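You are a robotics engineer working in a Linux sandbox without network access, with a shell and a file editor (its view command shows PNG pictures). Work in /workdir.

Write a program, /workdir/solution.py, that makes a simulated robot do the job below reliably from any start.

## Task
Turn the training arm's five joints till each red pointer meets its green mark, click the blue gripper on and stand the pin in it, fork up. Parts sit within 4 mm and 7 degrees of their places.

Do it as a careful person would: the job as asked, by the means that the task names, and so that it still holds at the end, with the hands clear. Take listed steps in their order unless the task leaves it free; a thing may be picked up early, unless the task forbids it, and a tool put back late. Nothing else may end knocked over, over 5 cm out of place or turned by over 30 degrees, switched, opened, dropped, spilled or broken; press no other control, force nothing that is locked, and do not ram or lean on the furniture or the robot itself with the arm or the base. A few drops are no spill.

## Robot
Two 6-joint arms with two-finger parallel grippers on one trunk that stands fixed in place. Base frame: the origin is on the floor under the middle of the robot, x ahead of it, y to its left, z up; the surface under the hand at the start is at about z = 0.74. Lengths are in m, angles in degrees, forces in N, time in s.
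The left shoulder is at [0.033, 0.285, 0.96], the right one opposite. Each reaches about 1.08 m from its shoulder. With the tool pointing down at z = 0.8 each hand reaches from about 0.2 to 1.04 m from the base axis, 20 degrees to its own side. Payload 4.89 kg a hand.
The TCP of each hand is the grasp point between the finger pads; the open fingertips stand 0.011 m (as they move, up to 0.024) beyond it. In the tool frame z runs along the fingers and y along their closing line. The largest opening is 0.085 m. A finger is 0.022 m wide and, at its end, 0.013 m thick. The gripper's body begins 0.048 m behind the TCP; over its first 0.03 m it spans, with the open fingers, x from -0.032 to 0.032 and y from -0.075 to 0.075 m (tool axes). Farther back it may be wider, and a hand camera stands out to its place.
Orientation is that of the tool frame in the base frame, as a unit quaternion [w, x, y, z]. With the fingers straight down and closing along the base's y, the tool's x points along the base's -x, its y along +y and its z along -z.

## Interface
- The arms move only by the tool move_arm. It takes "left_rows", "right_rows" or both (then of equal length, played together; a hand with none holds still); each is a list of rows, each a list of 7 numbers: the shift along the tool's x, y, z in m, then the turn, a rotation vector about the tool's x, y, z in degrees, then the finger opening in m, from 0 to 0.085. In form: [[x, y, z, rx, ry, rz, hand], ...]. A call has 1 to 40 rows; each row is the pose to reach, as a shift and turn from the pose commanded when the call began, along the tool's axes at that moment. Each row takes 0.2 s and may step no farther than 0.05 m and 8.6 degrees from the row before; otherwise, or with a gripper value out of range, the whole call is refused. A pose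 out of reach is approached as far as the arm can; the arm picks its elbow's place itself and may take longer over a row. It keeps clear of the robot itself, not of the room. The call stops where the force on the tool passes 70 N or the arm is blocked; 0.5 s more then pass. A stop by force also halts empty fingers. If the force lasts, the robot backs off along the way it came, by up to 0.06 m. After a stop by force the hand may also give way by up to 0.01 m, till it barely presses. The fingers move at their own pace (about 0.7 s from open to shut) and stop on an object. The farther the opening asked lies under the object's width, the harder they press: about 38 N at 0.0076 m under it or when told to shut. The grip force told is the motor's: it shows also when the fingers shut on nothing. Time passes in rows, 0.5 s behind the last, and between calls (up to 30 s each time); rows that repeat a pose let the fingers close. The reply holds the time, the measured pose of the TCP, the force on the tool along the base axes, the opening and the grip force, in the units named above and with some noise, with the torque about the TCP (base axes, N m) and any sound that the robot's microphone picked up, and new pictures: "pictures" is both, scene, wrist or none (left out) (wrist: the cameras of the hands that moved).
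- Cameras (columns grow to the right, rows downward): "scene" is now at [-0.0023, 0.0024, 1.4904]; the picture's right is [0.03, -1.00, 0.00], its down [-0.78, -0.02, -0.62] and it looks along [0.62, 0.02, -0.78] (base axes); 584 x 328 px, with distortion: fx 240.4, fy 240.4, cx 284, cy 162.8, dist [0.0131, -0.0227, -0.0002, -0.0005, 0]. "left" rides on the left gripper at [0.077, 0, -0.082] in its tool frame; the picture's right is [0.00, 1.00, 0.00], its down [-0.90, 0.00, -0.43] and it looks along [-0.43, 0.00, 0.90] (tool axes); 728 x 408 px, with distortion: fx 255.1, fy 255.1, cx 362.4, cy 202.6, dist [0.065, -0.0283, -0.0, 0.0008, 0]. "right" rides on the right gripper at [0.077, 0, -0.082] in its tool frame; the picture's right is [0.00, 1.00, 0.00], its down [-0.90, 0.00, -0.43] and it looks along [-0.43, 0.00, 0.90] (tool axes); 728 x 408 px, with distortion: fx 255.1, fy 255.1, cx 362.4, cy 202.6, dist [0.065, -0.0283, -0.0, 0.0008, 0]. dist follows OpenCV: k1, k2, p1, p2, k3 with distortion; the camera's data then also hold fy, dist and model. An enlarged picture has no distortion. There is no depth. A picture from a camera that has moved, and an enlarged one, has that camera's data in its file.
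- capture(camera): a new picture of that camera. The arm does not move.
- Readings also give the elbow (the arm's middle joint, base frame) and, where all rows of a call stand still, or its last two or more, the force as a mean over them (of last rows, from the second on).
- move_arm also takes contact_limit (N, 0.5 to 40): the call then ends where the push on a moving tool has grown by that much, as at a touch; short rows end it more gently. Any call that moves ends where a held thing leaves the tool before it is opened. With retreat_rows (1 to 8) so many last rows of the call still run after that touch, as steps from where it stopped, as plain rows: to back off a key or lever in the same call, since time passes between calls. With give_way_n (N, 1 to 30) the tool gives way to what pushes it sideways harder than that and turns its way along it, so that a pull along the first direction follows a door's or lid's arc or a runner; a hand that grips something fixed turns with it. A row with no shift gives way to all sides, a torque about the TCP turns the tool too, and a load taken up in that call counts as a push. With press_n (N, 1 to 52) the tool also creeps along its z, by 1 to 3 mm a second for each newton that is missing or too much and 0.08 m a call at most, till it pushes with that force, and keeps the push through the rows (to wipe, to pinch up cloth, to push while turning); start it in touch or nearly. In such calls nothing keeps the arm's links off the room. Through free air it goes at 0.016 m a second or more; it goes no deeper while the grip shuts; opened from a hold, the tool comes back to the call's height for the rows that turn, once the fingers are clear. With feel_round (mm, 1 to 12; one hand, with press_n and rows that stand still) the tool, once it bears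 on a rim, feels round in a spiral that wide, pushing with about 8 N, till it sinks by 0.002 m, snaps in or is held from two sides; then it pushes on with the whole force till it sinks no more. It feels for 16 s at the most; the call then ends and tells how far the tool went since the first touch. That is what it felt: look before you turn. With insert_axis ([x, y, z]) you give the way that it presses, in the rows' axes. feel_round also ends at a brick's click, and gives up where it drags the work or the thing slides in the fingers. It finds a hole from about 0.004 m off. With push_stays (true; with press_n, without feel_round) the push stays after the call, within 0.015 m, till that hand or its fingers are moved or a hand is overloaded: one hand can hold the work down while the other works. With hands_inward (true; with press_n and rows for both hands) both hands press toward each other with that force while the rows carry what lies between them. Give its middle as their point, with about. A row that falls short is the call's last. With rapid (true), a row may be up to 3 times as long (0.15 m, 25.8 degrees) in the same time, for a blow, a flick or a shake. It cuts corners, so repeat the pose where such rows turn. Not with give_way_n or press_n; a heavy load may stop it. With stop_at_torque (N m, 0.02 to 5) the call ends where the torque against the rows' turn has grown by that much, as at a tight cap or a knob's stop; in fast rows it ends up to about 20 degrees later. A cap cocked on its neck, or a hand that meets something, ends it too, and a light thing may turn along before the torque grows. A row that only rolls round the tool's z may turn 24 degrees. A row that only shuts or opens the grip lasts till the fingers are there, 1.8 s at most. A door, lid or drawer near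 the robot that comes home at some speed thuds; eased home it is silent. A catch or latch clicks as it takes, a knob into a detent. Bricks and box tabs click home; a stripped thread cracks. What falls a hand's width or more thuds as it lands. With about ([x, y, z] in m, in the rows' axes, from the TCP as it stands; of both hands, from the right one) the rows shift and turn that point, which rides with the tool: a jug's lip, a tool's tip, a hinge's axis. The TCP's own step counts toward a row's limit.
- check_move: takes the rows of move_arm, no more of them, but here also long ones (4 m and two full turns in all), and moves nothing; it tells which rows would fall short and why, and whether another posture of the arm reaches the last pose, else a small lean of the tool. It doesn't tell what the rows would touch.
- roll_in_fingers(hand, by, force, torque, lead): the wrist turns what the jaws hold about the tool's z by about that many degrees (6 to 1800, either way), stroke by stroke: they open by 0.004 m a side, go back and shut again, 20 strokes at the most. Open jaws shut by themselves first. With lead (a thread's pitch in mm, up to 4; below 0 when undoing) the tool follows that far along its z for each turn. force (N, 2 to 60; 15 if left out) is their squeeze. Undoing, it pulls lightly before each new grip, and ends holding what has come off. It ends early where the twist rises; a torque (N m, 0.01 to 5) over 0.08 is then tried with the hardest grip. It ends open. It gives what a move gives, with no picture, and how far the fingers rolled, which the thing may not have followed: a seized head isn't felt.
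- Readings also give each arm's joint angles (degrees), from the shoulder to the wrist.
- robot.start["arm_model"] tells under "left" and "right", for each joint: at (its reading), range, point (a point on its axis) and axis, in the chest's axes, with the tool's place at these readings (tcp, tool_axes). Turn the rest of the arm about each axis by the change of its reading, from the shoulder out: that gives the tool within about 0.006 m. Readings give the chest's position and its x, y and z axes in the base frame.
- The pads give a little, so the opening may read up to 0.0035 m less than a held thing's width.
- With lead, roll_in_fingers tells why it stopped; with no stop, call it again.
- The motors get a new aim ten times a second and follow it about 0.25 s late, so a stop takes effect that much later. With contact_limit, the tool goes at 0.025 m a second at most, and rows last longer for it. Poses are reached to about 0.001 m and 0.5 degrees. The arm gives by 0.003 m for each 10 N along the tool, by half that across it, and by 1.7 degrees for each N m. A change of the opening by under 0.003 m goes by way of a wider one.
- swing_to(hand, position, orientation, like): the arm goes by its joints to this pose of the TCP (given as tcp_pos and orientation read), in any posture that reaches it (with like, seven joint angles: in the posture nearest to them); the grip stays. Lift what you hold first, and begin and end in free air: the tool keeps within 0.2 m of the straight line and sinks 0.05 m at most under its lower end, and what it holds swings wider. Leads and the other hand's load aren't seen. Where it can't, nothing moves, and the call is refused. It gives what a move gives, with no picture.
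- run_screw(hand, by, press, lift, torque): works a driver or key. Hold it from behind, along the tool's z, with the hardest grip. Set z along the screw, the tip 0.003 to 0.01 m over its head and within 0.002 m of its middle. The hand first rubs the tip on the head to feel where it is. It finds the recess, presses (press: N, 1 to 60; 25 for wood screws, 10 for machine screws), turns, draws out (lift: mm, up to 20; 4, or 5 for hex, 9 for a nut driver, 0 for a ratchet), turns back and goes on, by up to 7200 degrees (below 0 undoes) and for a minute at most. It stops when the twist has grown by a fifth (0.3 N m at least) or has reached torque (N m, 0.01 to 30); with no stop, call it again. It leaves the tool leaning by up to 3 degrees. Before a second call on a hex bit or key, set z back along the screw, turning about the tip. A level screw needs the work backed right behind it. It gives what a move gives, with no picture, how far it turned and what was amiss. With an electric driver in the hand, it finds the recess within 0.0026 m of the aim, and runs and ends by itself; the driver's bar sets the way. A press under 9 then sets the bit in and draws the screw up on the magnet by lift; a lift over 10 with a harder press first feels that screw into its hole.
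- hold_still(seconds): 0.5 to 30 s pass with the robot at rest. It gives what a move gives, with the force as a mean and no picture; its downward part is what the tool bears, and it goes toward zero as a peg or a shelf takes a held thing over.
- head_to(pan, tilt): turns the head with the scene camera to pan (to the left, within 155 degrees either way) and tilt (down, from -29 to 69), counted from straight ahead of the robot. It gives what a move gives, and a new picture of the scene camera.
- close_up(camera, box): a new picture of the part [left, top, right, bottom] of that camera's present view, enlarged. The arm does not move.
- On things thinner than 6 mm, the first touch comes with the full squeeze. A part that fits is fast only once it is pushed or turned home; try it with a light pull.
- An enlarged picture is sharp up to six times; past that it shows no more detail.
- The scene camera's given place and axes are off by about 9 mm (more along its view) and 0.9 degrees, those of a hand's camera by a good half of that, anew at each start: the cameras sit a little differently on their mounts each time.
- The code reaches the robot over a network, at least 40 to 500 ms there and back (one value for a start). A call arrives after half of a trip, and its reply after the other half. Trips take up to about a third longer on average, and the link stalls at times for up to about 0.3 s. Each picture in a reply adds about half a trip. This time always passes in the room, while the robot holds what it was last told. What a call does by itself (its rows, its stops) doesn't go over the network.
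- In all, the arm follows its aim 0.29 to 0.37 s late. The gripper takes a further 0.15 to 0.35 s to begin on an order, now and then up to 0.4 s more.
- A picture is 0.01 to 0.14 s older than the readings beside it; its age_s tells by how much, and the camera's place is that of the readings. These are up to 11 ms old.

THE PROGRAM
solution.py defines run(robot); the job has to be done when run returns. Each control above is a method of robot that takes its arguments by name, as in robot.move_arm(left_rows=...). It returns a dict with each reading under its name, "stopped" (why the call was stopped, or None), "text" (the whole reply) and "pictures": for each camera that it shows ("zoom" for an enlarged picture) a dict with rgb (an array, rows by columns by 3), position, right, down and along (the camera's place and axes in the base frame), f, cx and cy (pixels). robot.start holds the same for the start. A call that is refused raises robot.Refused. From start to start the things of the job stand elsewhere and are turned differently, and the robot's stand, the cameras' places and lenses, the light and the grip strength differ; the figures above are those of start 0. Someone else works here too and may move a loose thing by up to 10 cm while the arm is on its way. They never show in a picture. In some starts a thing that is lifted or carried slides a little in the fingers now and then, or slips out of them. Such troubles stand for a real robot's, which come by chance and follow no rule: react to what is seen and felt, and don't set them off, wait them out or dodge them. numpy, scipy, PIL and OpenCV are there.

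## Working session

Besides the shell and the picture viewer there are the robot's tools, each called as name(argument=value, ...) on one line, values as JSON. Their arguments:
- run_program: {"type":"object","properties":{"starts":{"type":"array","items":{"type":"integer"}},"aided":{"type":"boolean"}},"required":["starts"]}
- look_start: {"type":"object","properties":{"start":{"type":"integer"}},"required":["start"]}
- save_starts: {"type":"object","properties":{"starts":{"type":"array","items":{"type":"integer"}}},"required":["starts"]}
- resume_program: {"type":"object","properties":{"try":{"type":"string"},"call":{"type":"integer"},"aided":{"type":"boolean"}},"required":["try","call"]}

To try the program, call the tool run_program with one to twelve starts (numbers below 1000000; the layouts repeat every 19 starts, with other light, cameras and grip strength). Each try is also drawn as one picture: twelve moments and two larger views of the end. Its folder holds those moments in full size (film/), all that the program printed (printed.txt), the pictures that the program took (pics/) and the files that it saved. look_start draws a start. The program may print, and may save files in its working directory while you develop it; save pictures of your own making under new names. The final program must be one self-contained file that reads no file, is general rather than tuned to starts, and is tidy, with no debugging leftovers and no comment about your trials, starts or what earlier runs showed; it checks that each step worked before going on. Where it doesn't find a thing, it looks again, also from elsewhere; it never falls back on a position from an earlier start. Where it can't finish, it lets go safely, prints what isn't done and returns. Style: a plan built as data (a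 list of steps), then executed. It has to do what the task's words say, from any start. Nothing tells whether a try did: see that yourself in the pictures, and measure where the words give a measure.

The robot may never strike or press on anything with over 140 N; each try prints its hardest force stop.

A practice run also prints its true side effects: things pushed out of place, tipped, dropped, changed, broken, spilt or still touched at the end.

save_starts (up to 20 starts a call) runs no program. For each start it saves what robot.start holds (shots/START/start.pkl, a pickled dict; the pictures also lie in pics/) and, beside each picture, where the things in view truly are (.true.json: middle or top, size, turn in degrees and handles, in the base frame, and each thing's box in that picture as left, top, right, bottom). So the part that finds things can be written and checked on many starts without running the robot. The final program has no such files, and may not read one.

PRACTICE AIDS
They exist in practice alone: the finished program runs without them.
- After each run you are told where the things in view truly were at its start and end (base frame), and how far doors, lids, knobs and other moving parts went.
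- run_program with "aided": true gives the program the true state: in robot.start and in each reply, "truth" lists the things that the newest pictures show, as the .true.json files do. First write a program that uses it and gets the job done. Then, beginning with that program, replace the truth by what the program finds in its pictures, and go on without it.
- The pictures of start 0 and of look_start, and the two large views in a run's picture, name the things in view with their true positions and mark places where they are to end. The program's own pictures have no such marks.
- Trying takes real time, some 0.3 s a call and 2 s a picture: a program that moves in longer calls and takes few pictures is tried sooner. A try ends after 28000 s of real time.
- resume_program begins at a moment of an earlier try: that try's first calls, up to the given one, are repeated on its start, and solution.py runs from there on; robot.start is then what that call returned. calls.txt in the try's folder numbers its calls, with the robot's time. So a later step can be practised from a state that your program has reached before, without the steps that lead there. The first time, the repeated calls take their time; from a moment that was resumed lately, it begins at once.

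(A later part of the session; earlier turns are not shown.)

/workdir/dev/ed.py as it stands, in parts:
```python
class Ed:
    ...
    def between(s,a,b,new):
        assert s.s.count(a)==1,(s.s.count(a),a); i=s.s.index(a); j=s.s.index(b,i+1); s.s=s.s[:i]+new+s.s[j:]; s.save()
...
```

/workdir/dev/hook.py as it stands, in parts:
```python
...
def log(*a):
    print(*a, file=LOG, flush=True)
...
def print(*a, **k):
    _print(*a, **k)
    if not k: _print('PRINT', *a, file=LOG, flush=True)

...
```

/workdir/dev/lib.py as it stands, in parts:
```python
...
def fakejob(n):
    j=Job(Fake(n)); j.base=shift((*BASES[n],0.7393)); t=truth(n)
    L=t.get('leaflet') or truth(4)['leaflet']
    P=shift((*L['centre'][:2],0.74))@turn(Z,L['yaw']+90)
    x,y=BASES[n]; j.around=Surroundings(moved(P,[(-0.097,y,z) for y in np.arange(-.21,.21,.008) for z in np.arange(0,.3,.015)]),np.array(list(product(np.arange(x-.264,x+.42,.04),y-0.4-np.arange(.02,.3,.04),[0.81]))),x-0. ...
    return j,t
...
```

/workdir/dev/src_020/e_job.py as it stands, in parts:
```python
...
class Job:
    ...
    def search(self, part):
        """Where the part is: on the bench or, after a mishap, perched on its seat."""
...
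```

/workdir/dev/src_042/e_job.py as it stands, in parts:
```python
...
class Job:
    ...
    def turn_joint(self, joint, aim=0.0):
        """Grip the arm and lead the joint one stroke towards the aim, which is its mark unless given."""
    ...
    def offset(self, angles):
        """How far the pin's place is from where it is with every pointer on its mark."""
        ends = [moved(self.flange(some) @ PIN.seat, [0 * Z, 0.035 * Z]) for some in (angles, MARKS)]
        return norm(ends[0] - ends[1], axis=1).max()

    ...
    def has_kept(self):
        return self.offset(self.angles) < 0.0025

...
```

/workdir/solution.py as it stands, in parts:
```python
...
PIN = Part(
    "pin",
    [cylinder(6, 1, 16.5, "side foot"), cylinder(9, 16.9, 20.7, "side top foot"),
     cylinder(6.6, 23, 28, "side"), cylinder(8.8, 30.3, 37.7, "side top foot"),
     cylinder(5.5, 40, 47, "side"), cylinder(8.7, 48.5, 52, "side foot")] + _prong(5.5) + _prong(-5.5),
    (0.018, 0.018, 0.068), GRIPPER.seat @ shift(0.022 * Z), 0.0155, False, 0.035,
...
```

run_program(starts=[127,136,137,138,139,140,141,142,143,144,145,146])

```text
start 127: the program ran to its end; ended at 677 s after 361 calls; force stops 0; side effects: none; picture: runs/042_start127/film.png
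truly, at the start (base frame, m): sample clevis pin middle [0.441, 0.218, 0.778], turned -53.0 degrees; blue gripper middle [0.454, -0.16, 0.759], turned -91.0 degrees; training arm wrist middle [0.59, 0.146, 0.875], turned to 120.0 degrees (shut 120.0, open 0.0); training arm flange middle [0.617, 0.171, 0.854], turned to 90.0 degrees (shut 90.0, open 0.0); training arm forearm middle [0.577, 0.078, 0.908], turned to -60.0 degrees (shut -60.0, open 0.0); training arm upper link middle [0.547, -0.009, 0.888], turned to 60.0 degrees (shut 60.0, open 0.0); black pin block middle [0.441, 0.218, 0.749], turned -77.0 degrees; training arm turret middle [0.554, -0.059, 0.807], turned to -45.0 degrees (shut -45.0, open 0.0); leaflet middle [0.769, -0.247, 0.873], turned -92.0 degrees
truly, at the end (base frame, m): sample clevis pin middle [0.435, -0.017, 0.992], turned -87.0 degrees; blue gripper middle [0.435, -0.017, 0.955], turned -90.0 degrees; gold cover disc middle [0.425, 0.65, 0.744], turned -90.0 degrees
truly, parts that move: training arm wrist turns from 120 (shut) to 0 (open) degrees: 120 at the start, -0.3 to 120.2 on the way, -0.3 at the end; training arm flange turns from 90 (shut) to 0 (open) degrees: 90 at the start, -0.1 to 91.3 on the way, 0 at the end; training arm forearm turns from -60 (shut) to 0 (open) degrees: -60 at the start, -60 to 0.6 on the way, 0.6 at the end; training arm upper link turns from 60 (shut) to 0 (open) degrees: 60 at the start, -0.7 to 60 on the way, -0.2 at the end; training arm turret turns from -45 (shut) to 0 (open) degrees: -45 at the start, -45 to 0.9 on the way, 0.2 at the end
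Done: the pointers are on their marks, the gripper is on and the pin stands in it.

start 136: the program ran to its end; ended at 589 s after 370 calls; force stops 0; side effects: none; picture: runs/042_start136/film.png
truly, at the start (base frame, m): sample clevis pin middle [0.499, 0.07, 0.778], turned -75.0 degrees; blue gripper middle [0.495, -0.258, 0.759], turned 154.0 degrees; training arm wrist middle [0.59, 0.096, 0.875], turned to 120.0 degrees (shut 120.0, open 0.0); training arm flange middle [0.617, 0.122, 0.854], turned to 90.0 degrees (shut 90.0, open 0.0); training arm forearm middle [0.577, 0.028, 0.908], turned to -60.0 degrees (shut -60.0, open 0.0); training arm upper link middle [0.547, -0.059, 0.888], turned to 60.0 degrees (shut 60.0, open 0.0); black pin block middle [0.499, 0.07, 0.749], turned -99.0 degrees; training arm turret middle [0.554, -0.109, 0.807], turned to -45.0 degrees (shut -45.0, open 0.0); leaflet middle [0.764, -0.329, 0.873], turned -82.0 degrees
truly, at the end (base frame, m): sample clevis pin middle [0.435, -0.066, 0.992], turned -90.0 degrees; blue gripper middle [0.435, -0.067, 0.955], turned 90.0 degrees; gold cover disc middle [0.425, 0.6, 0.744], turned -90.0 degrees
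truly, parts that move: training arm wrist turns from 120 (shut) to 0 (open) degrees: 120 at the start, 0.1 to 120.2 on the way, 0.1 at the end; training arm flange turns from 90 (shut) to 0 (open) degrees: 90 at the start, -0.5 to 90 on the way, 0 at the end; training arm forearm turns from -60 (shut) to 0 (open) degrees: -60 at the start, -60 to 0.5 on the way, 0.5 at the end; training arm upper link turns from 60 (shut) to 0 (open) degrees: 60 at the start, -0.3 to 60 on the way, -0.1 at the end; training arm turret turns from -45 (shut) to 0 (open) degrees: -45 at the start, -45.1 to 1.1 on the way, 0.4 at the end
Done: the pointers are on their marks, the gripper is on and the pin stands in it.

start 137: the program ran to its end; ended at 570 s after 364 calls; force stops 0; side effects: none; picture: runs/042_start137/film.png
truly, at the start (base frame, m): sample clevis pin middle [0.845, 0.104, 0.778], turned -48.0 degrees; blue gripper middle [0.718, -0.394, 0.759], turned 9.0 degrees; training arm wrist middle [0.84, 0.046, 0.875], turned to 120.0 degrees (shut 120.0, open 0.0); training arm flange middle [0.867, 0.071, 0.854], turned to 90.0 degrees (shut 90.0, open 0.0); training arm forearm middle [0.827, -0.022, 0.908], turned to -60.0 degrees (shut -60.0, open 0.0); black pin block middle [0.845, 0.104, 0.749], turned -72.0 degrees; training arm upper link middle [0.797, -0.109, 0.888], turned to 60.0 degrees (shut 60.0, open 0.0); training arm turret middle [0.804, -0.159, 0.807], turned to -45.0 degrees (shut -45.0, open 0.0)
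truly, at the end (base frame, m): sample clevis pin middle [0.685, -0.115, 0.991], turned -93.0 degrees; blue gripper middle [0.685, -0.116, 0.954], turned -89.0 degrees
truly, parts that move: training arm wrist turns from 120 (shut) to 0 (open) degrees: 120 at the start, 0.3 to 120.2 on the way, 0.5 at the end; training arm flange turns from 90 (shut) to 0 (open) degrees: 90 at the start, -0.3 to 90.1 on the way, -0 at the end; training arm forearm turns from -60 (shut) to 0 (open) degrees: -60 at the start, -60 to 1.1 on the way, 1.1 at the end; training arm upper link turns from 60 (shut) to 0 (open) degrees: 60 at the start, -0.2 to 60.5 on the way, 0.1 at the end; training arm turret turns from -45 (shut) to 0 (open) degrees: -45 at the start, -45.2 to 1.4 on the way, 0.4 at the end
Done: the pointers are on their marks, the gripper is on and the pin stands in it.

start 138: the program ran to its end; ended at 567 s after 376 calls; force stops 0; side effects: none; picture: runs/042_start138/film.png
truly, at the start (base frame, m): sample clevis pin middle [0.303, 0.033, 0.778], turned -40.0 degrees; blue gripper middle [0.413, -0.237, 0.759], turned -4.0 degrees; training arm forearm middle [0.477, 0.028, 0.908], turned to -60.0 degrees (shut -60.0, open 0.0); training arm wrist middle [0.49, 0.096, 0.875], turned to 120.0 degrees (shut 120.0, open 0.0); training arm flange middle [0.517, 0.122, 0.854], turned to 90.0 degrees (shut 90.0, open 0.0); training arm upper link middle [0.447, -0.059, 0.888], turned to 60.0 degrees (shut 60.0, open 0.0); leaflet middle [0.642, -0.393, 0.873], turned -103.0 degrees; training arm turret middle [0.454, -0.109, 0.807], turned to -45.0 degrees (shut -45.0, open 0.0); black pin block middle [0.303, 0.033, 0.749], turned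 -64.0 degrees
truly, at the end (base frame, m): sample clevis pin middle [0.335, -0.065, 0.992], turned -89.0 degrees; blue gripper middle [0.335, -0.065, 0.955], turned 90.0 degrees; gold cover disc middle [0.325, 0.6, 0.744], turned -90.0 degrees
truly, parts that move: training arm forearm turns from -60 (shut) to 0 (open) degrees: -60 at the start, -60.1 to 0.5 on the way, 0.5 at the end; training arm wrist turns from 120 (shut) to 0 (open) degrees: 120 at the start, -0.1 to 120.1 on the way, 0.2 at the end; training arm flange turns from 90 (shut) to 0 (open) degrees: 90 at the start, -0.1 to 90.9 on the way, -0 at the end; training arm upper link turns from 60 (shut) to 0 (open) degrees: 60 at the start, -0.1 to 60.1 on the way, -0 at the end; training arm turret turns from -45 (shut) to 0 (open) degrees: -45 at the start, -45 to 1.4 on the way, -0.1 at the end
Done: the pointers are on their marks, the gripper is on and the pin stands in it.

start 139: the program ran to its end; ended at 602 s after 397 calls; force stops 0; side effects: none; picture: runs/042_start139/film.png
truly, at the start (base frame, m): sample clevis pin middle [0.424, 0.096, 0.778], turned -61.0 degrees; blue gripper middle [0.3, -0.067, 0.759], turned 54.0 degrees; training arm wrist middle [0.49, 0.096, 0.875], turned to 120.0 degrees (shut 120.0, open 0.0); training arm flange middle [0.517, 0.122, 0.854], turned to 90.0 degrees (shut 90.0, open 0.0); training arm forearm middle [0.477, 0.028, 0.908], turned to -60.0 degrees (shut -60.0, open 0.0); leaflet middle [0.596, -0.343, 0.873], turned -108.0 degrees; training arm upper link middle [0.447, -0.059, 0.888], turned to 60.0 degrees (shut 60.0, open 0.0); black pin block middle [0.424, 0.096, 0.749], turned -85.0 degrees; training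 arm turret middle [0.454, -0.109, 0.807], turned to -45.0 degrees (shut -45.0, open 0.0)
truly, at the end (base frame, m): sample clevis pin middle [0.335, -0.066, 0.992], turned -86.0 degrees; blue gripper middle [0.335, -0.066, 0.955], turned -90.0 degrees; gold cover disc middle [0.325, 0.6, 0.744], turned -90.0 degrees
truly, parts that move: training arm wrist turns from 120 (shut) to 0 (open) degrees: 120 at the start, 0 to 120.2 on the way, 0 at the end; training arm flange turns from 90 (shut) to 0 (open) degrees: 90 at the start, -0.3 to 91.1 on the way, 0.1 at the end; training arm forearm turns from -60 (shut) to 0 (open) degrees: -60 at the start, -60.7 to 0.5 on the way, 0.5 at the end; training arm upper link turns from 60 (shut) to 0 (open) degrees: 60 at the start, -0.3 to 60.3 on the way, -0.1 at the end; training arm turret turns from -45 (shut) to 0 (open) degrees: -45 at the start, -45 to 1.2 on the way, -0.1 at the end
Done: the pointers are on their marks, the gripper is on and the pin stands in it.

start 140: the program ran to its end; ended at 754 s after 520 calls; force stops 0; side effects: none; picture: runs/042_start140/film.png
truly, at the start (base frame, m): sample clevis pin middle [0.35, 0.236, 0.778], turned -93.0 degrees; blue gripper middle [0.339, -0.167, 0.759], turned 23.0 degrees; leaflet middle [0.66, -0.25, 0.873], turned -100.0 degrees; training arm forearm middle [0.527, 0.078, 0.908], turned to -60.0 degrees (shut -60.0, open 0.0); training arm wrist middle [0.54, 0.146, 0.875], turned to 120.0 degrees (shut 120.0, open 0.0); training arm flange middle [0.567, 0.171, 0.854], turned to 90.0 degrees (shut 90.0, open 0.0); training arm upper link middle [0.497, -0.009, 0.888], turned to 60.0 degrees (shut 60.0, open 0.0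); training arm turret middle [0.504, -0.059, 0.807], turned to -45.0 degrees (shut -45.0, open 0.0); black pin block middle [0.35, 0.236, 0.749], turned -117.0 degrees
truly, at the end (base frame, m): sample clevis pin middle [0.384, -0.016, 0.992], turned -92.0 degrees; blue gripper middle [0.385, -0.016, 0.955], turned 89.0 degrees; gold cover disc middle [0.375, 0.65, 0.744], turned -90.0 degrees
truly, parts that move: training arm forearm turns from -60 (shut) to 0 (open) degrees: -60 at the start, -60 to 1.4 on the way, 0.6 at the end; training arm wrist turns from 120 (shut) to 0 (open) degrees: 120 at the start, -0.2 to 120.2 on the way, 0.2 at the end; training arm flange turns from 90 (shut) to 0 (open) degrees: 90 at the start, -2.9 to 90.2 on the way, -1.9 at the end; training arm upper link turns from 60 (shut) to 0 (open) degrees: 60 at the start, -0.4 to 60.2 on the way, 0.2 at the end; training arm turret turns from -45 (shut) to 0 (open) degrees: -45 at the start, -45 to 1.6 on the way, 0.6 at the end
Done: the pointers are on their marks, the gripper is on and the pin stands in it.

start 141: the program ran to its end; ended at 664 s after 356 calls; force stops 0; side effects: none; picture: runs/042_start141/film.png
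truly, at the start (base frame, m): sample clevis pin middle [0.877, 0.128, 0.778], turned -59.0 degrees; blue gripper middle [0.706, -0.317, 0.759], turned -41.0 degrees; training arm forearm middle [0.827, -0.022, 0.908], turned to -60.0 degrees (shut -60.0, open 0.0); training arm wrist middle [0.84, 0.046, 0.875], turned to 120.0 degrees (shut 120.0, open 0.0); training arm flange middle [0.867, 0.072, 0.854], turned to 90.0 degrees (shut 90.0, open 0.0); training arm upper link middle [0.797, -0.109, 0.888], turned to 60.0 degrees (shut 60.0, open 0.0); black pin block middle [0.877, 0.128, 0.749], turned -83.0 degrees; training arm turret middle [0.804, -0.159, 0.807], turned to -45.0 degrees (shut -45.0, open 0.0)
truly, at the end (base frame, m): sample clevis pin middle [0.685, -0.116, 0.992], turned -89.0 degrees; blue gripper middle [0.685, -0.116, 0.955], turned -90.0 degrees
truly, parts that move: training arm forearm turns from -60 (shut) to 0 (open) degrees: -60 at the start, -60 to 0.6 on the way, 0.6 at the end; training arm wrist turns from 120 (shut) to 0 (open) degrees: 120 at the start, -0.4 to 120.2 on the way, -0.4 at the end; training arm flange turns from 90 (shut) to 0 (open) degrees: 90 at the start, -0.1 to 90.2 on the way, 0 at the end; training arm upper link turns from 60 (shut) to 0 (open) degrees: 60 at the start, -0.2 to 60.1 on the way, -0 at the end; training arm turret turns from -45 (shut) to 0 (open) degrees: -45 at the start, -45.1 to 0.9 on the way, 0.1 at the end
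Done: the pointers are on their marks, the gripper is on and the pin stands in it.

start 142: the program ran to its end; ended at 607 s after 343 calls; force stops 0; side effects: none; picture: runs/042_start142/film.png
truly, at the start (base frame, m): sample clevis pin middle [0.707, 0.157, 0.778], turned -101.0 degrees; blue gripper middle [0.54, -0.197, 0.759], turned 86.0 degrees; training arm wrist middle [0.69, 0.196, 0.875], turned to 120.0 degrees (shut 120.0, open 0.0); training arm flange middle [0.717, 0.221, 0.854], turned to 90.0 degrees (shut 90.0, open 0.0); training arm forearm middle [0.677, 0.128, 0.908], turned to -60.0 degrees (shut -60.0, open 0.0); training arm upper link middle [0.647, 0.041, 0.888], turned to 60.0 degrees (shut 60.0, open 0.0); black pin block middle [0.707, 0.157, 0.749], turned -125.0 degrees; leaflet middle [0.829, -0.283, 0.873], turned -108.0 degrees; training arm turret middle [0.654, -0.009, 0.807], turned to -45.0 degrees (shut -45.0, open 0.0)
truly, at the end (base frame, m): sample clevis pin middle [0.535, 0.033, 0.992], turned -91.0 degrees; blue gripper middle [0.535, 0.033, 0.955], turned 90.0 degrees
truly, parts that move: training arm wrist turns from 120 (shut) to 0 (open) degrees: 120 at the start, 0.1 to 120.2 on the way, 0.1 at the end; training arm flange turns from 90 (shut) to 0 (open) degrees: 90 at the start, -0.1 to 90.1 on the way, -0 at the end; training arm forearm turns from -60 (shut) to 0 (open) degrees: -60 at the start, -60 to 1.3 on the way, 0.5 at the end; training arm upper link turns from 60 (shut) to 0 (open) degrees: 60 at the start, -0.4 to 60 on the way, -0.3 at the end; training arm turret turns from -45 (shut) to 0 (open) degrees: -45 at the start, -45 to 1.1 on the way, 0.2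 at the end
Done: the pointers are on their marks, the gripper is on and the pin stands in it.

start 143: the program ran to its end; ended at 546 s after 336 calls; force stops 0; side effects: none; picture: runs/042_start143/film.png
truly, at the start (base frame, m): sample clevis pin middle [0.527, 0.072, 0.778], turned -50.0 degrees; blue gripper middle [0.521, -0.268, 0.759], turned 174.0 degrees; training arm forearm middle [0.527, 0.028, 0.908], turned to -60.0 degrees (shut -60.0, open 0.0); training arm wrist middle [0.54, 0.096, 0.875], turned to 120.0 degrees (shut 120.0, open 0.0); training arm flange middle [0.567, 0.122, 0.854], turned to 90.0 degrees (shut 90.0, open 0.0); training arm upper link middle [0.497, -0.059, 0.888], turned to 60.0 degrees (shut 60.0, open 0.0); leaflet middle [0.747, -0.275, 0.873], turned -90.0 degrees; black pin block middle [0.527, 0.072, 0.749], turned -74.0 degrees; training arm turret middle [0.504, -0.109, 0.807], turned to -45.0 degrees (shut -45.0, open 0.0)
truly, at the end (base frame, m): sample clevis pin middle [0.385, -0.067, 0.992], turned -92.0 degrees; blue gripper middle [0.385, -0.067, 0.955], turned 90.0 degrees; gold cover disc middle [0.375, 0.6, 0.744], turned -90.0 degrees
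truly, parts that move: training arm forearm turns from -60 (shut) to 0 (open) degrees: -60 at the start, -60 to 0.6 on the way, 0.6 at the end; training arm wrist turns from 120 (shut) to 0 (open) degrees: 120 at the start, 0.1 to 120.2 on the way, 0.1 at the end; training arm flange turns from 90 (shut) to 0 (open) degrees: 90 at the start, -0.1 to 90.1 on the way, -0 at the end; training arm upper link turns from 60 (shut) to 0 (open) degrees: 60 at the start, -0.7 to 60.1 on the way, -0.3 at the end; training arm turret turns from -45 (shut) to 0 (open) degrees: -45 at the start, -45.2 to 1.2 on the way, 0.1 at the end
Done: the pointers are on their marks, the gripper is on and the pin stands in it.

start 144: the program ran to its end; ended at 526 s after 340 calls; force stops 0; side effects: none; picture: runs/042_start144/film.png
truly, at the start (base frame, m): sample clevis pin middle [0.479, 0.203, 0.778], turned -67.0 degrees; blue gripper middle [0.4, -0.267, 0.759], turned 147.0 degrees; training arm wrist middle [0.54, 0.146, 0.875], turned to 120.0 degrees (shut 120.0, open 0.0); training arm forearm middle [0.527, 0.078, 0.908], turned to -60.0 degrees (shut -60.0, open 0.0); training arm flange middle [0.567, 0.171, 0.854], turned to 90.0 degrees (shut 90.0, open 0.0); leaflet middle [0.682, -0.327, 0.873], turned -93.0 degrees; training arm upper link middle [0.497, -0.009, 0.888], turned to 60.0 degrees (shut 60.0, open 0.0); black pin block middle [0.479, 0.203, 0.749], turned -91.0 degrees; training arm turret middle [0.504, -0.059, 0.807], turned to -45.0 degrees (shut -45.0, open 0.0)
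truly, at the end (base frame, m): sample clevis pin middle [0.384, -0.017, 0.992], turned -88.0 degrees; blue gripper middle [0.384, -0.018, 0.955], turned 91.0 degrees; gold cover disc middle [0.375, 0.65, 0.744], turned -90.0 degrees
truly, parts that move: training arm wrist turns from 120 (shut) to 0 (open) degrees: 120 at the start, -0.3 to 120.2 on the way, -0 at the end; training arm forearm turns from -60 (shut) to 0 (open) degrees: -60 at the start, -60.1 to 0.5 on the way, 0.5 at the end; training arm flange turns from 90 (shut) to 0 (open) degrees: 90 at the start, -0.5 to 90.7 on the way, 0.1 at the end; training arm upper link turns from 60 (shut) to 0 (open) degrees: 60 at the start, -0.4 to 60.2 on the way, -0.1 at the end; training arm turret turns from -45 (shut) to 0 (open) degrees: -45 at the start, -45 to 1.4 on the way, 0.7 at the end
While trying to click the blue gripper on: the blue gripper slid in the fingers.
Done: the pointers are on their marks, the gripper is on and the pin stands in it.

start 145: the program ran to its end; ended at 564 s after 371 calls; force stops 0; side effects: none; picture: runs/042_start145/film.png
truly, at the start (base frame, m): sample clevis pin middle [0.631, 0.044, 0.778], turned -80.0 degrees; blue gripper middle [0.523, -0.309, 0.759], turned 55.0 degrees; training arm wrist middle [0.59, 0.096, 0.875], turned to 120.0 degrees (shut 120.0, open 0.0); training arm forearm middle [0.577, 0.028, 0.908], turned to -60.0 degrees (shut -60.0, open 0.0); training arm flange middle [0.617, 0.121, 0.854], turned to 90.0 degrees (shut 90.0, open 0.0); training arm upper link middle [0.547, -0.059, 0.888], turned to 60.0 degrees (shut 60.0, open 0.0); black pin block middle [0.631, 0.044, 0.749], turned -104.0 degrees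; training arm turret middle [0.554, -0.109, 0.807], turned to -45.0 degrees (shut -45.0, open 0.0); leaflet middle [0.744, -0.271, 0.873], turned -107.0 degrees
truly, at the end (base frame, m): sample clevis pin middle [0.435, -0.065, 0.992], turned -89.0 degrees; blue gripper middle [0.435, -0.066, 0.955], turned -90.0 degrees; gold cover disc middle [0.425, 0.6, 0.744], turned -90.0 degrees
truly, parts that move: training arm wrist turns from 120 (shut) to 0 (open) degrees: 120 at the start, 0.2 to 120.2 on the way, 0.3 at the end; training arm forearm turns from -60 (shut) to 0 (open) degrees: -60 at the start, -60 to 0.6 on the way, 0.6 at the end; training arm flange turns from 90 (shut) to 0 (open) degrees: 90 at the start, -0 to 90.4 on the way, 0 at the end; training arm upper link turns from 60 (shut) to 0 (open) degrees: 60 at the start, -0.2 to 60.2 on the way, -0 at the end; training arm turret turns from -45 (shut) to 0 (open) degrees: -45 at the start, -45 to 1 on the way, 0 at the end
Done: the pointers are on their marks, the gripper is on and the pin stands in it.

start 146: the program ran to its end; ended at 695 s after 368 calls; force stops 0; side effects: none; picture: runs/042_start146/film.png
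truly, at the start (base frame, m): sample clevis pin middle [0.441, 0.218, 0.778], turned -53.0 degrees; blue gripper middle [0.454, -0.16, 0.759], turned -91.0 degrees; training arm wrist middle [0.59, 0.146, 0.875], turned to 120.0 degrees (shut 120.0, open 0.0); training arm flange middle [0.617, 0.171, 0.854], turned to 90.0 degrees (shut 90.0, open 0.0); leaflet middle [0.769, -0.247, 0.873], turned -92.0 degrees; training arm forearm middle [0.577, 0.078, 0.908], turned to -60.0 degrees (shut -60.0, open 0.0); training arm upper link middle [0.547, -0.009, 0.888], turned to 60.0 degrees (shut 60.0, open 0.0); training arm turret middle [0.554, -0.059, 0.807], turned to -45.0 degrees (shut -45.0, open 0.0); black pin block middle [0.441, 0.218, 0.749], turned -77.0 degrees
truly, at the end (base frame, m): sample clevis pin middle [0.435, -0.015, 0.992], turned -91.0 degrees; blue gripper middle [0.435, -0.015, 0.955], turned 90.0 degrees; gold cover disc middle [0.425, 0.65, 0.744], turned -90.0 degrees
truly, parts that move: training arm wrist turns from 120 (shut) to 0 (open) degrees: 120 at the start, -0.6 to 120.2 on the way, 0.1 at the end; training arm flange turns from 90 (shut) to 0 (open) degrees: 90 at the start, 0.1 to 90.1 on the way, 0.1 at the end; training arm forearm turns from -60 (shut) to 0 (open) degrees: -60 at the start, -60 to 0.6 on the way, 0.6 at the end; training arm upper link turns from 60 (shut) to 0 (open) degrees: 60 at the start, -0.2 to 60 on the way, -0.1 at the end; training arm turret turns from -45 (shut) to 0 (open) degrees: -45 at the start, -45 to 0.9 on the way, -0.3 at the end
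Done: the pointers are on their marks, the gripper is on and the pin stands in it.
```

```bash
cd /workdir/runs/042_start140 && grep -v "^match\|^   at \|^      seat" log.txt | cut -c1-190 | sed -n 25,110p
```

```text
   felt [  0.54   1.03  -0.75 120.03  89.98] F [-0.3  4.1  6.9]
   felt [  0.39   0.84  -0.61 120.03  89.98] F [-0.9  3.5  9.4]
   felt [  0.25   0.5   -0.38 120.03  89.98] F [-0.5  4.3  7. ]
== 10 read the joints t 169.5 cpu 19 call 115
angles [ -0.03  -0.22  -0.73 120.05  89.99] offset 197.3 support [0.75 0.66 0.7  0.88 0.94 0.85] 1 6 7
== 11 turn the wrist to its mark t 176.4 cpu 20 call 122
grip right tilt 29 w 0.034 0.0339 F [ 2.  -1.1 -1.1] [ 49.  31.  91. 100. 109. 142.]
   felt [ 0.22  1.3  -0.4  58.62 89.93] F [-1.   2.5  0. ]
== 12 read the joints t 209.8 cpu 21 call 142
angles [ 0.17 -0.18 -0.61 61.08 90.02] offset 115.0 support [0.64 0.52 0.7  0.86 0.9  0.7 ] 1 8 9
== 13 turn the wrist to its mark t 218.1 cpu 23 call 149
grip right tilt 30 w 0.034 0.0343 F [-0.1  0.2  0. ] [ 49.  29.  86.  92. 110. 143.]
   felt [ 0.59  1.44 -0.65 -0.96 89.81] F [-2.1  2.6 -1.6]
   felt [ 0.69  1.49 -0.61 -1.04 89.4 ] F [-3.4  2.2 -0.8]
   felt [ 0.68  1.31 -0.53 -0.85 89.3 ] F [-3.3  3.  -2. ]
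   felt [ 0.55  1.42 -0.58 -0.83 89.46] F [-6.2  1.3  0.7]
== 14 read the joints t 255.2 cpu 23 call 172
angles [ 0.34 -0.38 -0.01  1.83 89.69] offset 1.9 support [0.6  0.83 0.74 0.83 0.8  0.9 ] 1 10 11
== 15 turn the flange to its mark t 261.9 cpu 25 call 179
grip right tilt 1 w 0.021 0.021 F [-0.6  0.1 -0.3] [ 37.   9. 111. 118.  91.  37.]
   felt [-0.86 -0.64 -0.1   0.58  0.79] F [-4.   1.7 -0.1]
   felt [-0.6  -0.51 -0.1   0.21  0.54] F [-5.   3.9  0.3]
   felt [-0.6  -0.62 -0.    0.37  0.54] F [-5.1  1.7  1.7]
   felt [-0.08 -0.48 -0.    0.4   0.02] F [-2.5  2.7  3.3]
== 16 read the joints t 295.5 cpu 25 call 200
angles [ 0.59 -0.33  0.3   0.1  -0.23] offset 1.8 support [0.79 0.77 0.72 0.94 0.82 0.91] 1 12 13
== 17 true the joints up t 302.3 cpu 27 call 207
grip right tilt 0 w 0.034 0.0339 F [-0.2  0.8  1.6] [ 36.   8. 112. 120.  90.  36.]
   felt [-0.47 -0.81  0.69  0.35  0.59] F [ 1.9 -3.   0.3]
   felt [-0.48 -0.7   0.59 -0.    0.14] F [ 4.4 -0.4 -0.2]
   felt [-0.47 -0.7   0.59 -0.    0.59] F [ 3.1 -0.1 -0.1]
   felt [-0.47 -0.83  0.59  0.13  0.59] F [ 2.4 -0.5  0. ]
== 18 read the joints t 329.5 cpu 28 call 227
angles [ 0.22 -0.35  0.03  0.02  0.19] offset 1.4 support [0.65 0.79 0.64 0.84 0.79 0.81] 1 14 15
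== 19 true the joints up t 334.2 cpu 30 call 234
grip right tilt 0 w 0.034 0.0343 F [ 0.   1.2 -0.6] [ 36.   8. 112. 120.  90.  36.]
   felt [-0.33 -1.34  0.14  1.19  0.34] F [-0.3 -1.2  2.6]
   felt [-0.34 -1.25  0.11  1.14  0.45] F [ 0.6 -0.8  1.9]
   felt [-0.34 -1.32  0.19  1.24 -0.12] F [3.3 0.  1.8]
   felt [-0.33 -1.33  0.3   1.25  0.34] F [ 2.6 -0.4  3.7]
== 20 read the joints t 361.8 cpu 30 call 255
angles [ 0.43 -0.29  0.4  -0.14  0.06] offset 1.7 support [0.48 0.81 0.68 0.86 0.74 0.75] 1 16 17
== 21 true the joints up t 366.2 cpu 32 call 262
grip right tilt 0 w 0.034 0.034 F [-1.1 -0.7  0.5] [ 36.   8. 112. 120.  90.  35.]
   felt [-0.87 -1.22  0.58  0.4   0.98] F [ 1.6 -1.5  0.3]
   felt [-0.87 -1.22  0.58  0.4   0.98] F [ 3.4 -0.4  0.4]
   felt [-0.86 -1.18  0.57  0.61  0.98] F [ 4.  -0.4  0.4]
   felt [-0.86 -1.28  0.61  0.78  0.98] F [ 6.5 -1.   0.5]
== 22 read the joints t 394.9 cpu 32 call 284
angles [ 0.51 -0.25  0.4   0.21 -0.48] offset 1.4 support [0.89 0.79 0.75 0.93 0.84 0.93] 1 18 19
== 23 click the blue gripper on t 399.3 cpu 33 call 291
FOUND blue gripper [ 339.6 -168.3  757.6] axis [0. 0. 1.] true None t 405.8
again [ 339.  -167.6  757.6] axis [0. 0. 1.]
grip right tilt 15 w 0.025 0.0246 F [ 1.  -1.1 -0.6] [ 21.  18. 154. 186.  89.  -2.]
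route right 30 rows 14 high; top 0.26, to edge 0.06, length 0.35
sight held [ 0.22 -0.09  0.34 -0.04  0.01  0.03] support 0.90 w 0.0246 25
sight held [-0.09 -0.15  0.08 -0.04  0.    0.03] support 0.88 w 0.0246 26
sight held [ 0.08 -0.13  0.16 -0.02  0.01  0.02] support 0.90 w 0.0246 27
   heard ['heard: snap']
== 24 read the joints t 493.8 cpu 47 call 352
near seat blue gripper [-0.37  0.26 -0.11  0.68  0.05  0.21]
near seat blue gripper [-0.37  0.26 -0.11  0.68  0.05  0.21]
angles [ 1.12 -0.21  0.37 -0.04 -0.73] offset 2.9 support [0.75 0.84 0.75 0.87 0.85 0.84] 1 28 29
== 25 bring back joints that gave way t 501.1 cpu 49 call 359
grip right tilt 49 w 0.024 0.0237 F [3.1 0.8 1.1] [ 30.  37.  76.  65.  92. -49.]
   felt [ 0.24 -0.07  0.37 -0.04 -0.73] F [ 0.6 -1.8 -0.1]
== 26 read the joints t 527.0 cpu 51 call 375
near seat blue gripper [-0.47  0.24  0.28  0.78  0.04 -0.06]
near seat blue gripper [-0.47  0.24  0.28  0.78  0.04 -0.06]
angles [ 0.34 -0.14  0.6  -0.01 -0.73] offset 1.3 support [0.84 0.75 0.8  0.92 0.78 0.82] 1 30 31
== 27 stand the pin in the gripper t 536.8 cpu 53 call 382
FOUND pin [349.6 235.4 776.9] axis [0. 0. 1.] true None t 544.2
again [349.5 235.6 776.9] axis [0. 0. 1.]
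grip right tilt 0 w 0.018 0.0177 F [ 1.1 -0.5  0.5] [ 56.  43.  84. 127.  90.  59.]
route right 24 rows 12 high; top 0.32, to edge 0.12, length 0.51
sight held [-0.43 -0.48  0.11  0.01 -0.09 -0.31] support 0.86 w 0.0177 36
sight held [-0.03 -0.09  0.03  0.01 -0.03  1.73] support 0.82 w 0.0177 37
sight held [ 0.22  0.29 -0.06  0.01 -0.04 -1.68] support 0.84 w 0.0177 38
== 28 read the joints t 652.5 cpu 65 call 453
near seat pin [-0.66 -0.16 -0.22 -0.24  0.06 -0.21]
near seat pin [-0.66 -0.16 -0.22 -0.24  0.06 -0.21]
angles [ 0.56  0.07  1.14  0.66 -0.61] offset 2.6 support [0.61 0.78 0.6  0.69 0.62 0.77] 1 39 40
== 29 bring back joints that gave way t 657.4 cpu 69 call 460
grip right tilt 49 w 0.024 0.0236 F [-0.8 -0.8  0.3] [ 30.  38.  76.  65.  92. -48.]
   felt [ 0.38 -1.08  1.51  0.66 -0.61] F [-2.8 -3.9 -0.6]
   felt [-0.22 -1.01  0.82  0.66 -0.61] F [-2.8 -4.8 -4. ]
```

```bash
cd /workdir/runs/042_start140 && grep -v "^match\|^   at \|^      seat" log.txt | cut -c1-190 | sed -n 111,140p; grep calibrated log.txt; ls ov_*| tail -4; cd ..; for d in 042_*; do echo -n "$d: "; grep "^angles" $d/log.txt | tail -1 | cut -c1-60; done; grep -c "true the joints\|bring back" 042_*/log.txt | tr '\n' ' '
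```

```text
   felt [-0.45 -0.8   0.65  0.66 -0.61] F [-1.8 -5.4 -1.8]
   felt [-0.48 -0.48  0.53  0.66 -0.61] F [-1.7 -6.9 -4.1]
== 30 read the joints t 695.4 cpu 71 call 483
near seat pin [-0.68 -0.17  0.13 -0.08 -0.12 -2.51]
near seat pin [-0.68 -0.17  0.13 -0.08 -0.12 -2.51]
angles [-0.01  0.21  0.41  0.71 -0.62] offset 2.6 support [0.57 0.78 0.69 0.83 0.78 0.65] 1 41 42
== 31 bring back joints that gave way t 704.3 cpu 75 call 490
grip right tilt 45 w 0.042 0.0426 F [ 0.4  1.  -0.7] [27. 27. 84. 69. 72. 21.]
   heard ['heard: pop']
   felt [-0.5  -1.57  0.09  1.9  -0.17] F [-0.7  1.  -1.9]
   heard ['heard: snap']
   felt [-0.51 -0.23  0.8  -0.1  -0.26] F [1.8 0.1 3. ]
   felt [-0.51 -0.35  0.91 -0.02 -0.12] F [1.5 0.1 3.9]
   felt [-0.51 -0.3   0.94 -0.1  -0.12] F [ 2.3 -0.1 -0.4]
== 32 read the joints t 738.6 cpu 77 call 511
near seat pin [-0.57 -0.08 -0.13 -0.29 -0.05 -1.68]
near seat pin [-0.57 -0.08 -0.13 -0.29 -0.05 -1.68]
angles [ 0.64  0.2   0.4   0.44 -1.95] offset 1.1 support [0.76 0.81 0.64 0.83 0.75 0.84] 1 43 44
== 33 take the hands clear t 745.5 cpu 81 call 518
PRINT Done: the pointers are on their marks, the gripper is on and the pin stands in it.
calibrated right [504.9  -60.36 738.91   0.     0.     0.22] [-45.09  60.02 -59.95 120.02  89.98] [-0.5  -3.86 -7.47 -0.07  0.59  0.17]
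ov_041.jpg
ov_042.jpg
ov_043.jpg
ov_044.jpg
042_start127: angles [0.47 0.   0.07 0.02 0.17] offset 1.0 support [0.74 0
042_start136: angles [ 0.73  0.18 -0.02  0.34 -0.59] offset 0.9 support [0
042_start137: angles [0.57 0.22 0.57 0.83 0.24] offset 2.1 support [0.79 0
042_start138: angles [-0.19  0.04  0.5   0.35  0.34] offset 1.9 support [0
042_start139: angles [-0.06 -0.13  0.45 -0.04  1.31] offset 0.7 support [0
042_start140: angles [ 0.64  0.2   0.4   0.44 -1.95] offset 1.1 support [0
042_start141: angles [ 0.12  0.03  0.24 -0.15  0.42] offset 0.6 support [0
042_start142: angles [ 0.58 -0.28  0.16  0.3   0.18] offset 1.4 support [0
042_start143: angles [ 0.1  -0.17  0.26 -0.02  0.02] offset 0.6 support [0
042_start144: angles [ 0.91 -0.09  0.18  0.28 -0.03] offset 1.8 support [0
042_start145: angles [0.36 0.08 0.17 0.65 0.19] offset 1.0 support [0.78 0
042_start146: angles [-0.26 -0.06  0.53  0.11 -0.06] offset 1.4 support [0
042_start127/log.txt:0 042_start136/log.txt:0 042_start137/log.txt:0 042_start138/log.txt:0 042_start139/log.txt:0 042_start140/log.txt:6 042_start141/log.txt:0 042_start142/log.txt:0 042_start143/log.txt:0 042_start144/log.txt:0 042_start145/log.txt:0 042_start146/log.txt:0 
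```

```bash
cd /workdir && export OMP_NUM_THREADS=1 && head -c 600 runs/042_start140/printed.txt; ls runs/042_start140 | grep -v "^ov_\|^state\|^held"; cat > /tmp/t.py <<'E'
exec(open('/workdir/dev/lib.py').read())
j,_=fakejob(7)
# true end angles (turret, upper, forearm, wrist, flange) as printed by run 042
T={127:(.2,-.2,.6,-.3,0),136:(.4,-.1,.5,.1,0),137:(.4,.1,1.1,.5,0),138:(-.1,0,.5,.2,0),139:(-.1,-.1,.5,0,.1),140:(.6,.2,.6,.2,-1.9),141:(.1,0,.6,-.4,0),142:(.2,-.3,.5,.1,0),143:(.1,-.3,.6,.1,0),144:(.7,-.1,.5,0,.1),145:(0,0,.6,.3,0),146:(-.3,-.1,.6,.1,.1)}
for s,t in T.items():
    L=[l for l in open(f'runs/042_start{s}/log.txt') if l.startswith('angles')]
    print(s,'true %.1f'%(1000*j.offset(np.array(t))),'measured',[l.split('offset')[1].split()[0] for l in L[-3:]])
import re
for k in range(5): print(k,'%.2f mm/deg'%(1000*j.offset(np.eye(5)[k])))
allm=[]
for f in sorted(glob.glob('runs/03[04]_*/log.txt')+glob.glob('runs/027_*/log.txt')):
    L=[l for l in open(f) if l.startswith('angles')]; n=sum('bring back' in l for l in open(f))
    allm.append((L[-1].split('offset')[1].split()[0],n))
print(allm)
E
python3 /tmp/t.py
```

```text
Done: the pointers are on their marks, the gripper is on and the pin stands in it.
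calls.txt
film
film.png
log.txt
pics
printed.txt
solution.py
127 true 1.4 measured ['0.6', '1.7', '1.0']
136 true 1.2 measured ['0.6', '1.0', '0.9']
137 true 2.6 measured ['0.4', '0.6', '2.1']
138 true 1.4 measured ['0.1', '0.1', '1.9']
139 true 0.9 measured ['0.6', '0.7', '0.7']
140 true 1.4 measured ['2.6', '2.6', '1.1']
141 true 1.2 measured ['1.0', '1.1', '0.6']
142 true 1.0 measured ['0.8', '1.5', '1.4']
143 true 1.0 measured ['1.0', '0.2', '0.6']
144 true 1.8 measured ['1.2', '1.8', '1.8']
145 true 1.6 measured ['0.8', '0.8', '1.0']
146 true 1.5 measured ['1.0', '0.7', '1.4']
0 2.23 mm/deg
1 2.88 mm/deg
2 2.05 mm/deg
3 2.01 mm/deg
4 0.00 mm/deg
[('0.6', 0), ('0.7', 0), ('1.4', 1), ('2.9', 1), ('0.8', 1), ('2.6', 0), ('2.6', 0), ('0.8', 0), ('1.1', 0), ('1.4', 0), ('1.2', 0), ('0.6', 0), ('1.8', 0), ('1.0', 0), ('0.7', 0), ('0.3', 0), ('0.9', 0), ('0.6', 0), ('0.6', 0), ('1.7', 0), ('1.3', 0), ('1.4', 0), ('0.8', 0), ('2.2', 0), ('1.0', 0), ('1.1', 0), ('0.5', 0), ('0.8', 0), ('0.8', 0), ('0.6', 0), ('0.9', 0), ('1.3', 0)]
```

```bash
cd /workdir && python3 - <<'E'
exec(open('/workdir/dev/ed.py').read())
e=Ed('src/e_job.py')
e.between("    def has_kept(self):","    # finding the loose things",'''    def has_kept(self):
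        return self.offset(self.angles) < (0.003 if PIN in self.mounted else 0.0025)

    def bring_back(self):
        """Lead the first three joints back by the forearm; turn the wrist only if that would not do."""
        self.turn_joint(2 if self.offset(self.angles * (0, 0, 0, 1, 1)) < 0.002 else 3)

''')
E
./build.sh && rm -rf dev/src_043 && cp -r src dev/src_043 && awk 'length>120{print FILENAME": "FNR}' solution.py; python3 - <<'E'
import ast,re,collections
s=open('/workdir/solution.py').read(); t=ast.parse(s)
words=collections.Counter(re.findall(r'[A-Za-z_]\w*',s))
names=set()
for n in ast.walk(t):
    if isinstance(n,(ast.FunctionDef,ast.ClassDef)): names.add(n.name)
    if isinstance(n,ast.Name) and isinstance(n.ctx,ast.Store): names.add(n.id)
    if isinstance(n,ast.Attribute) and isinstance(n.ctx,ast.Store): names.add(n.attr)
    if isinstance(n,ast.alias): names.add((n.asname or n.name).split('.')[0])
print('used once:',[n for n in names if words[n]<2])
for f in ast.walk(t):
    if isinstance(f,ast.FunctionDef):
        st={n.id for n in ast.walk(f) if isinstance(n,ast.Name) and isinstance(n.ctx,ast.Store)}|{a.arg for a in f.args.args}
        ld={n.id for n in ast.walk(f) if isinstance(n,ast.Name) and isinstance(n.ctx,ast.Load)}
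        if st-ld-{'_','self'}: print(f.name,st-ld-{'_','self'})
print([l for l in s.splitlines() if re.search(r'open\(|pickle|truth|trial|debug|TODO',l)])
E
sed -n 1,30p solution.py
```

```text
1898 solution.py
used once: []
['        def misses(trial):', '            shapes = model(trial)']
"""Turn the training arm to its marks, click the blue gripper on and stand the pin in it.

Things are measured by fitting their outlines to the edges in enlarged pictures.
Poses are 4 x 4 matrices in metres; shapes are given in millimetres.
"""
import re
from collections import Counter, namedtuple
from dataclasses import dataclass
from functools import cache
from itertools import islice, product, takewhile

import cv2
import numpy as np
from numpy.linalg import inv, norm
from scipy.optimize import least_squares
from scipy.sparse.csgraph import connected_components, dijkstra
from scipy.spatial import KDTree
from scipy.spatial.transform import Rotation


class Stuck(Exception):
    """A step cannot be carried out."""


class Lost(Stuck):
    """A part does not show from anywhere."""


# ---------------------------------------------------------------- poses
```

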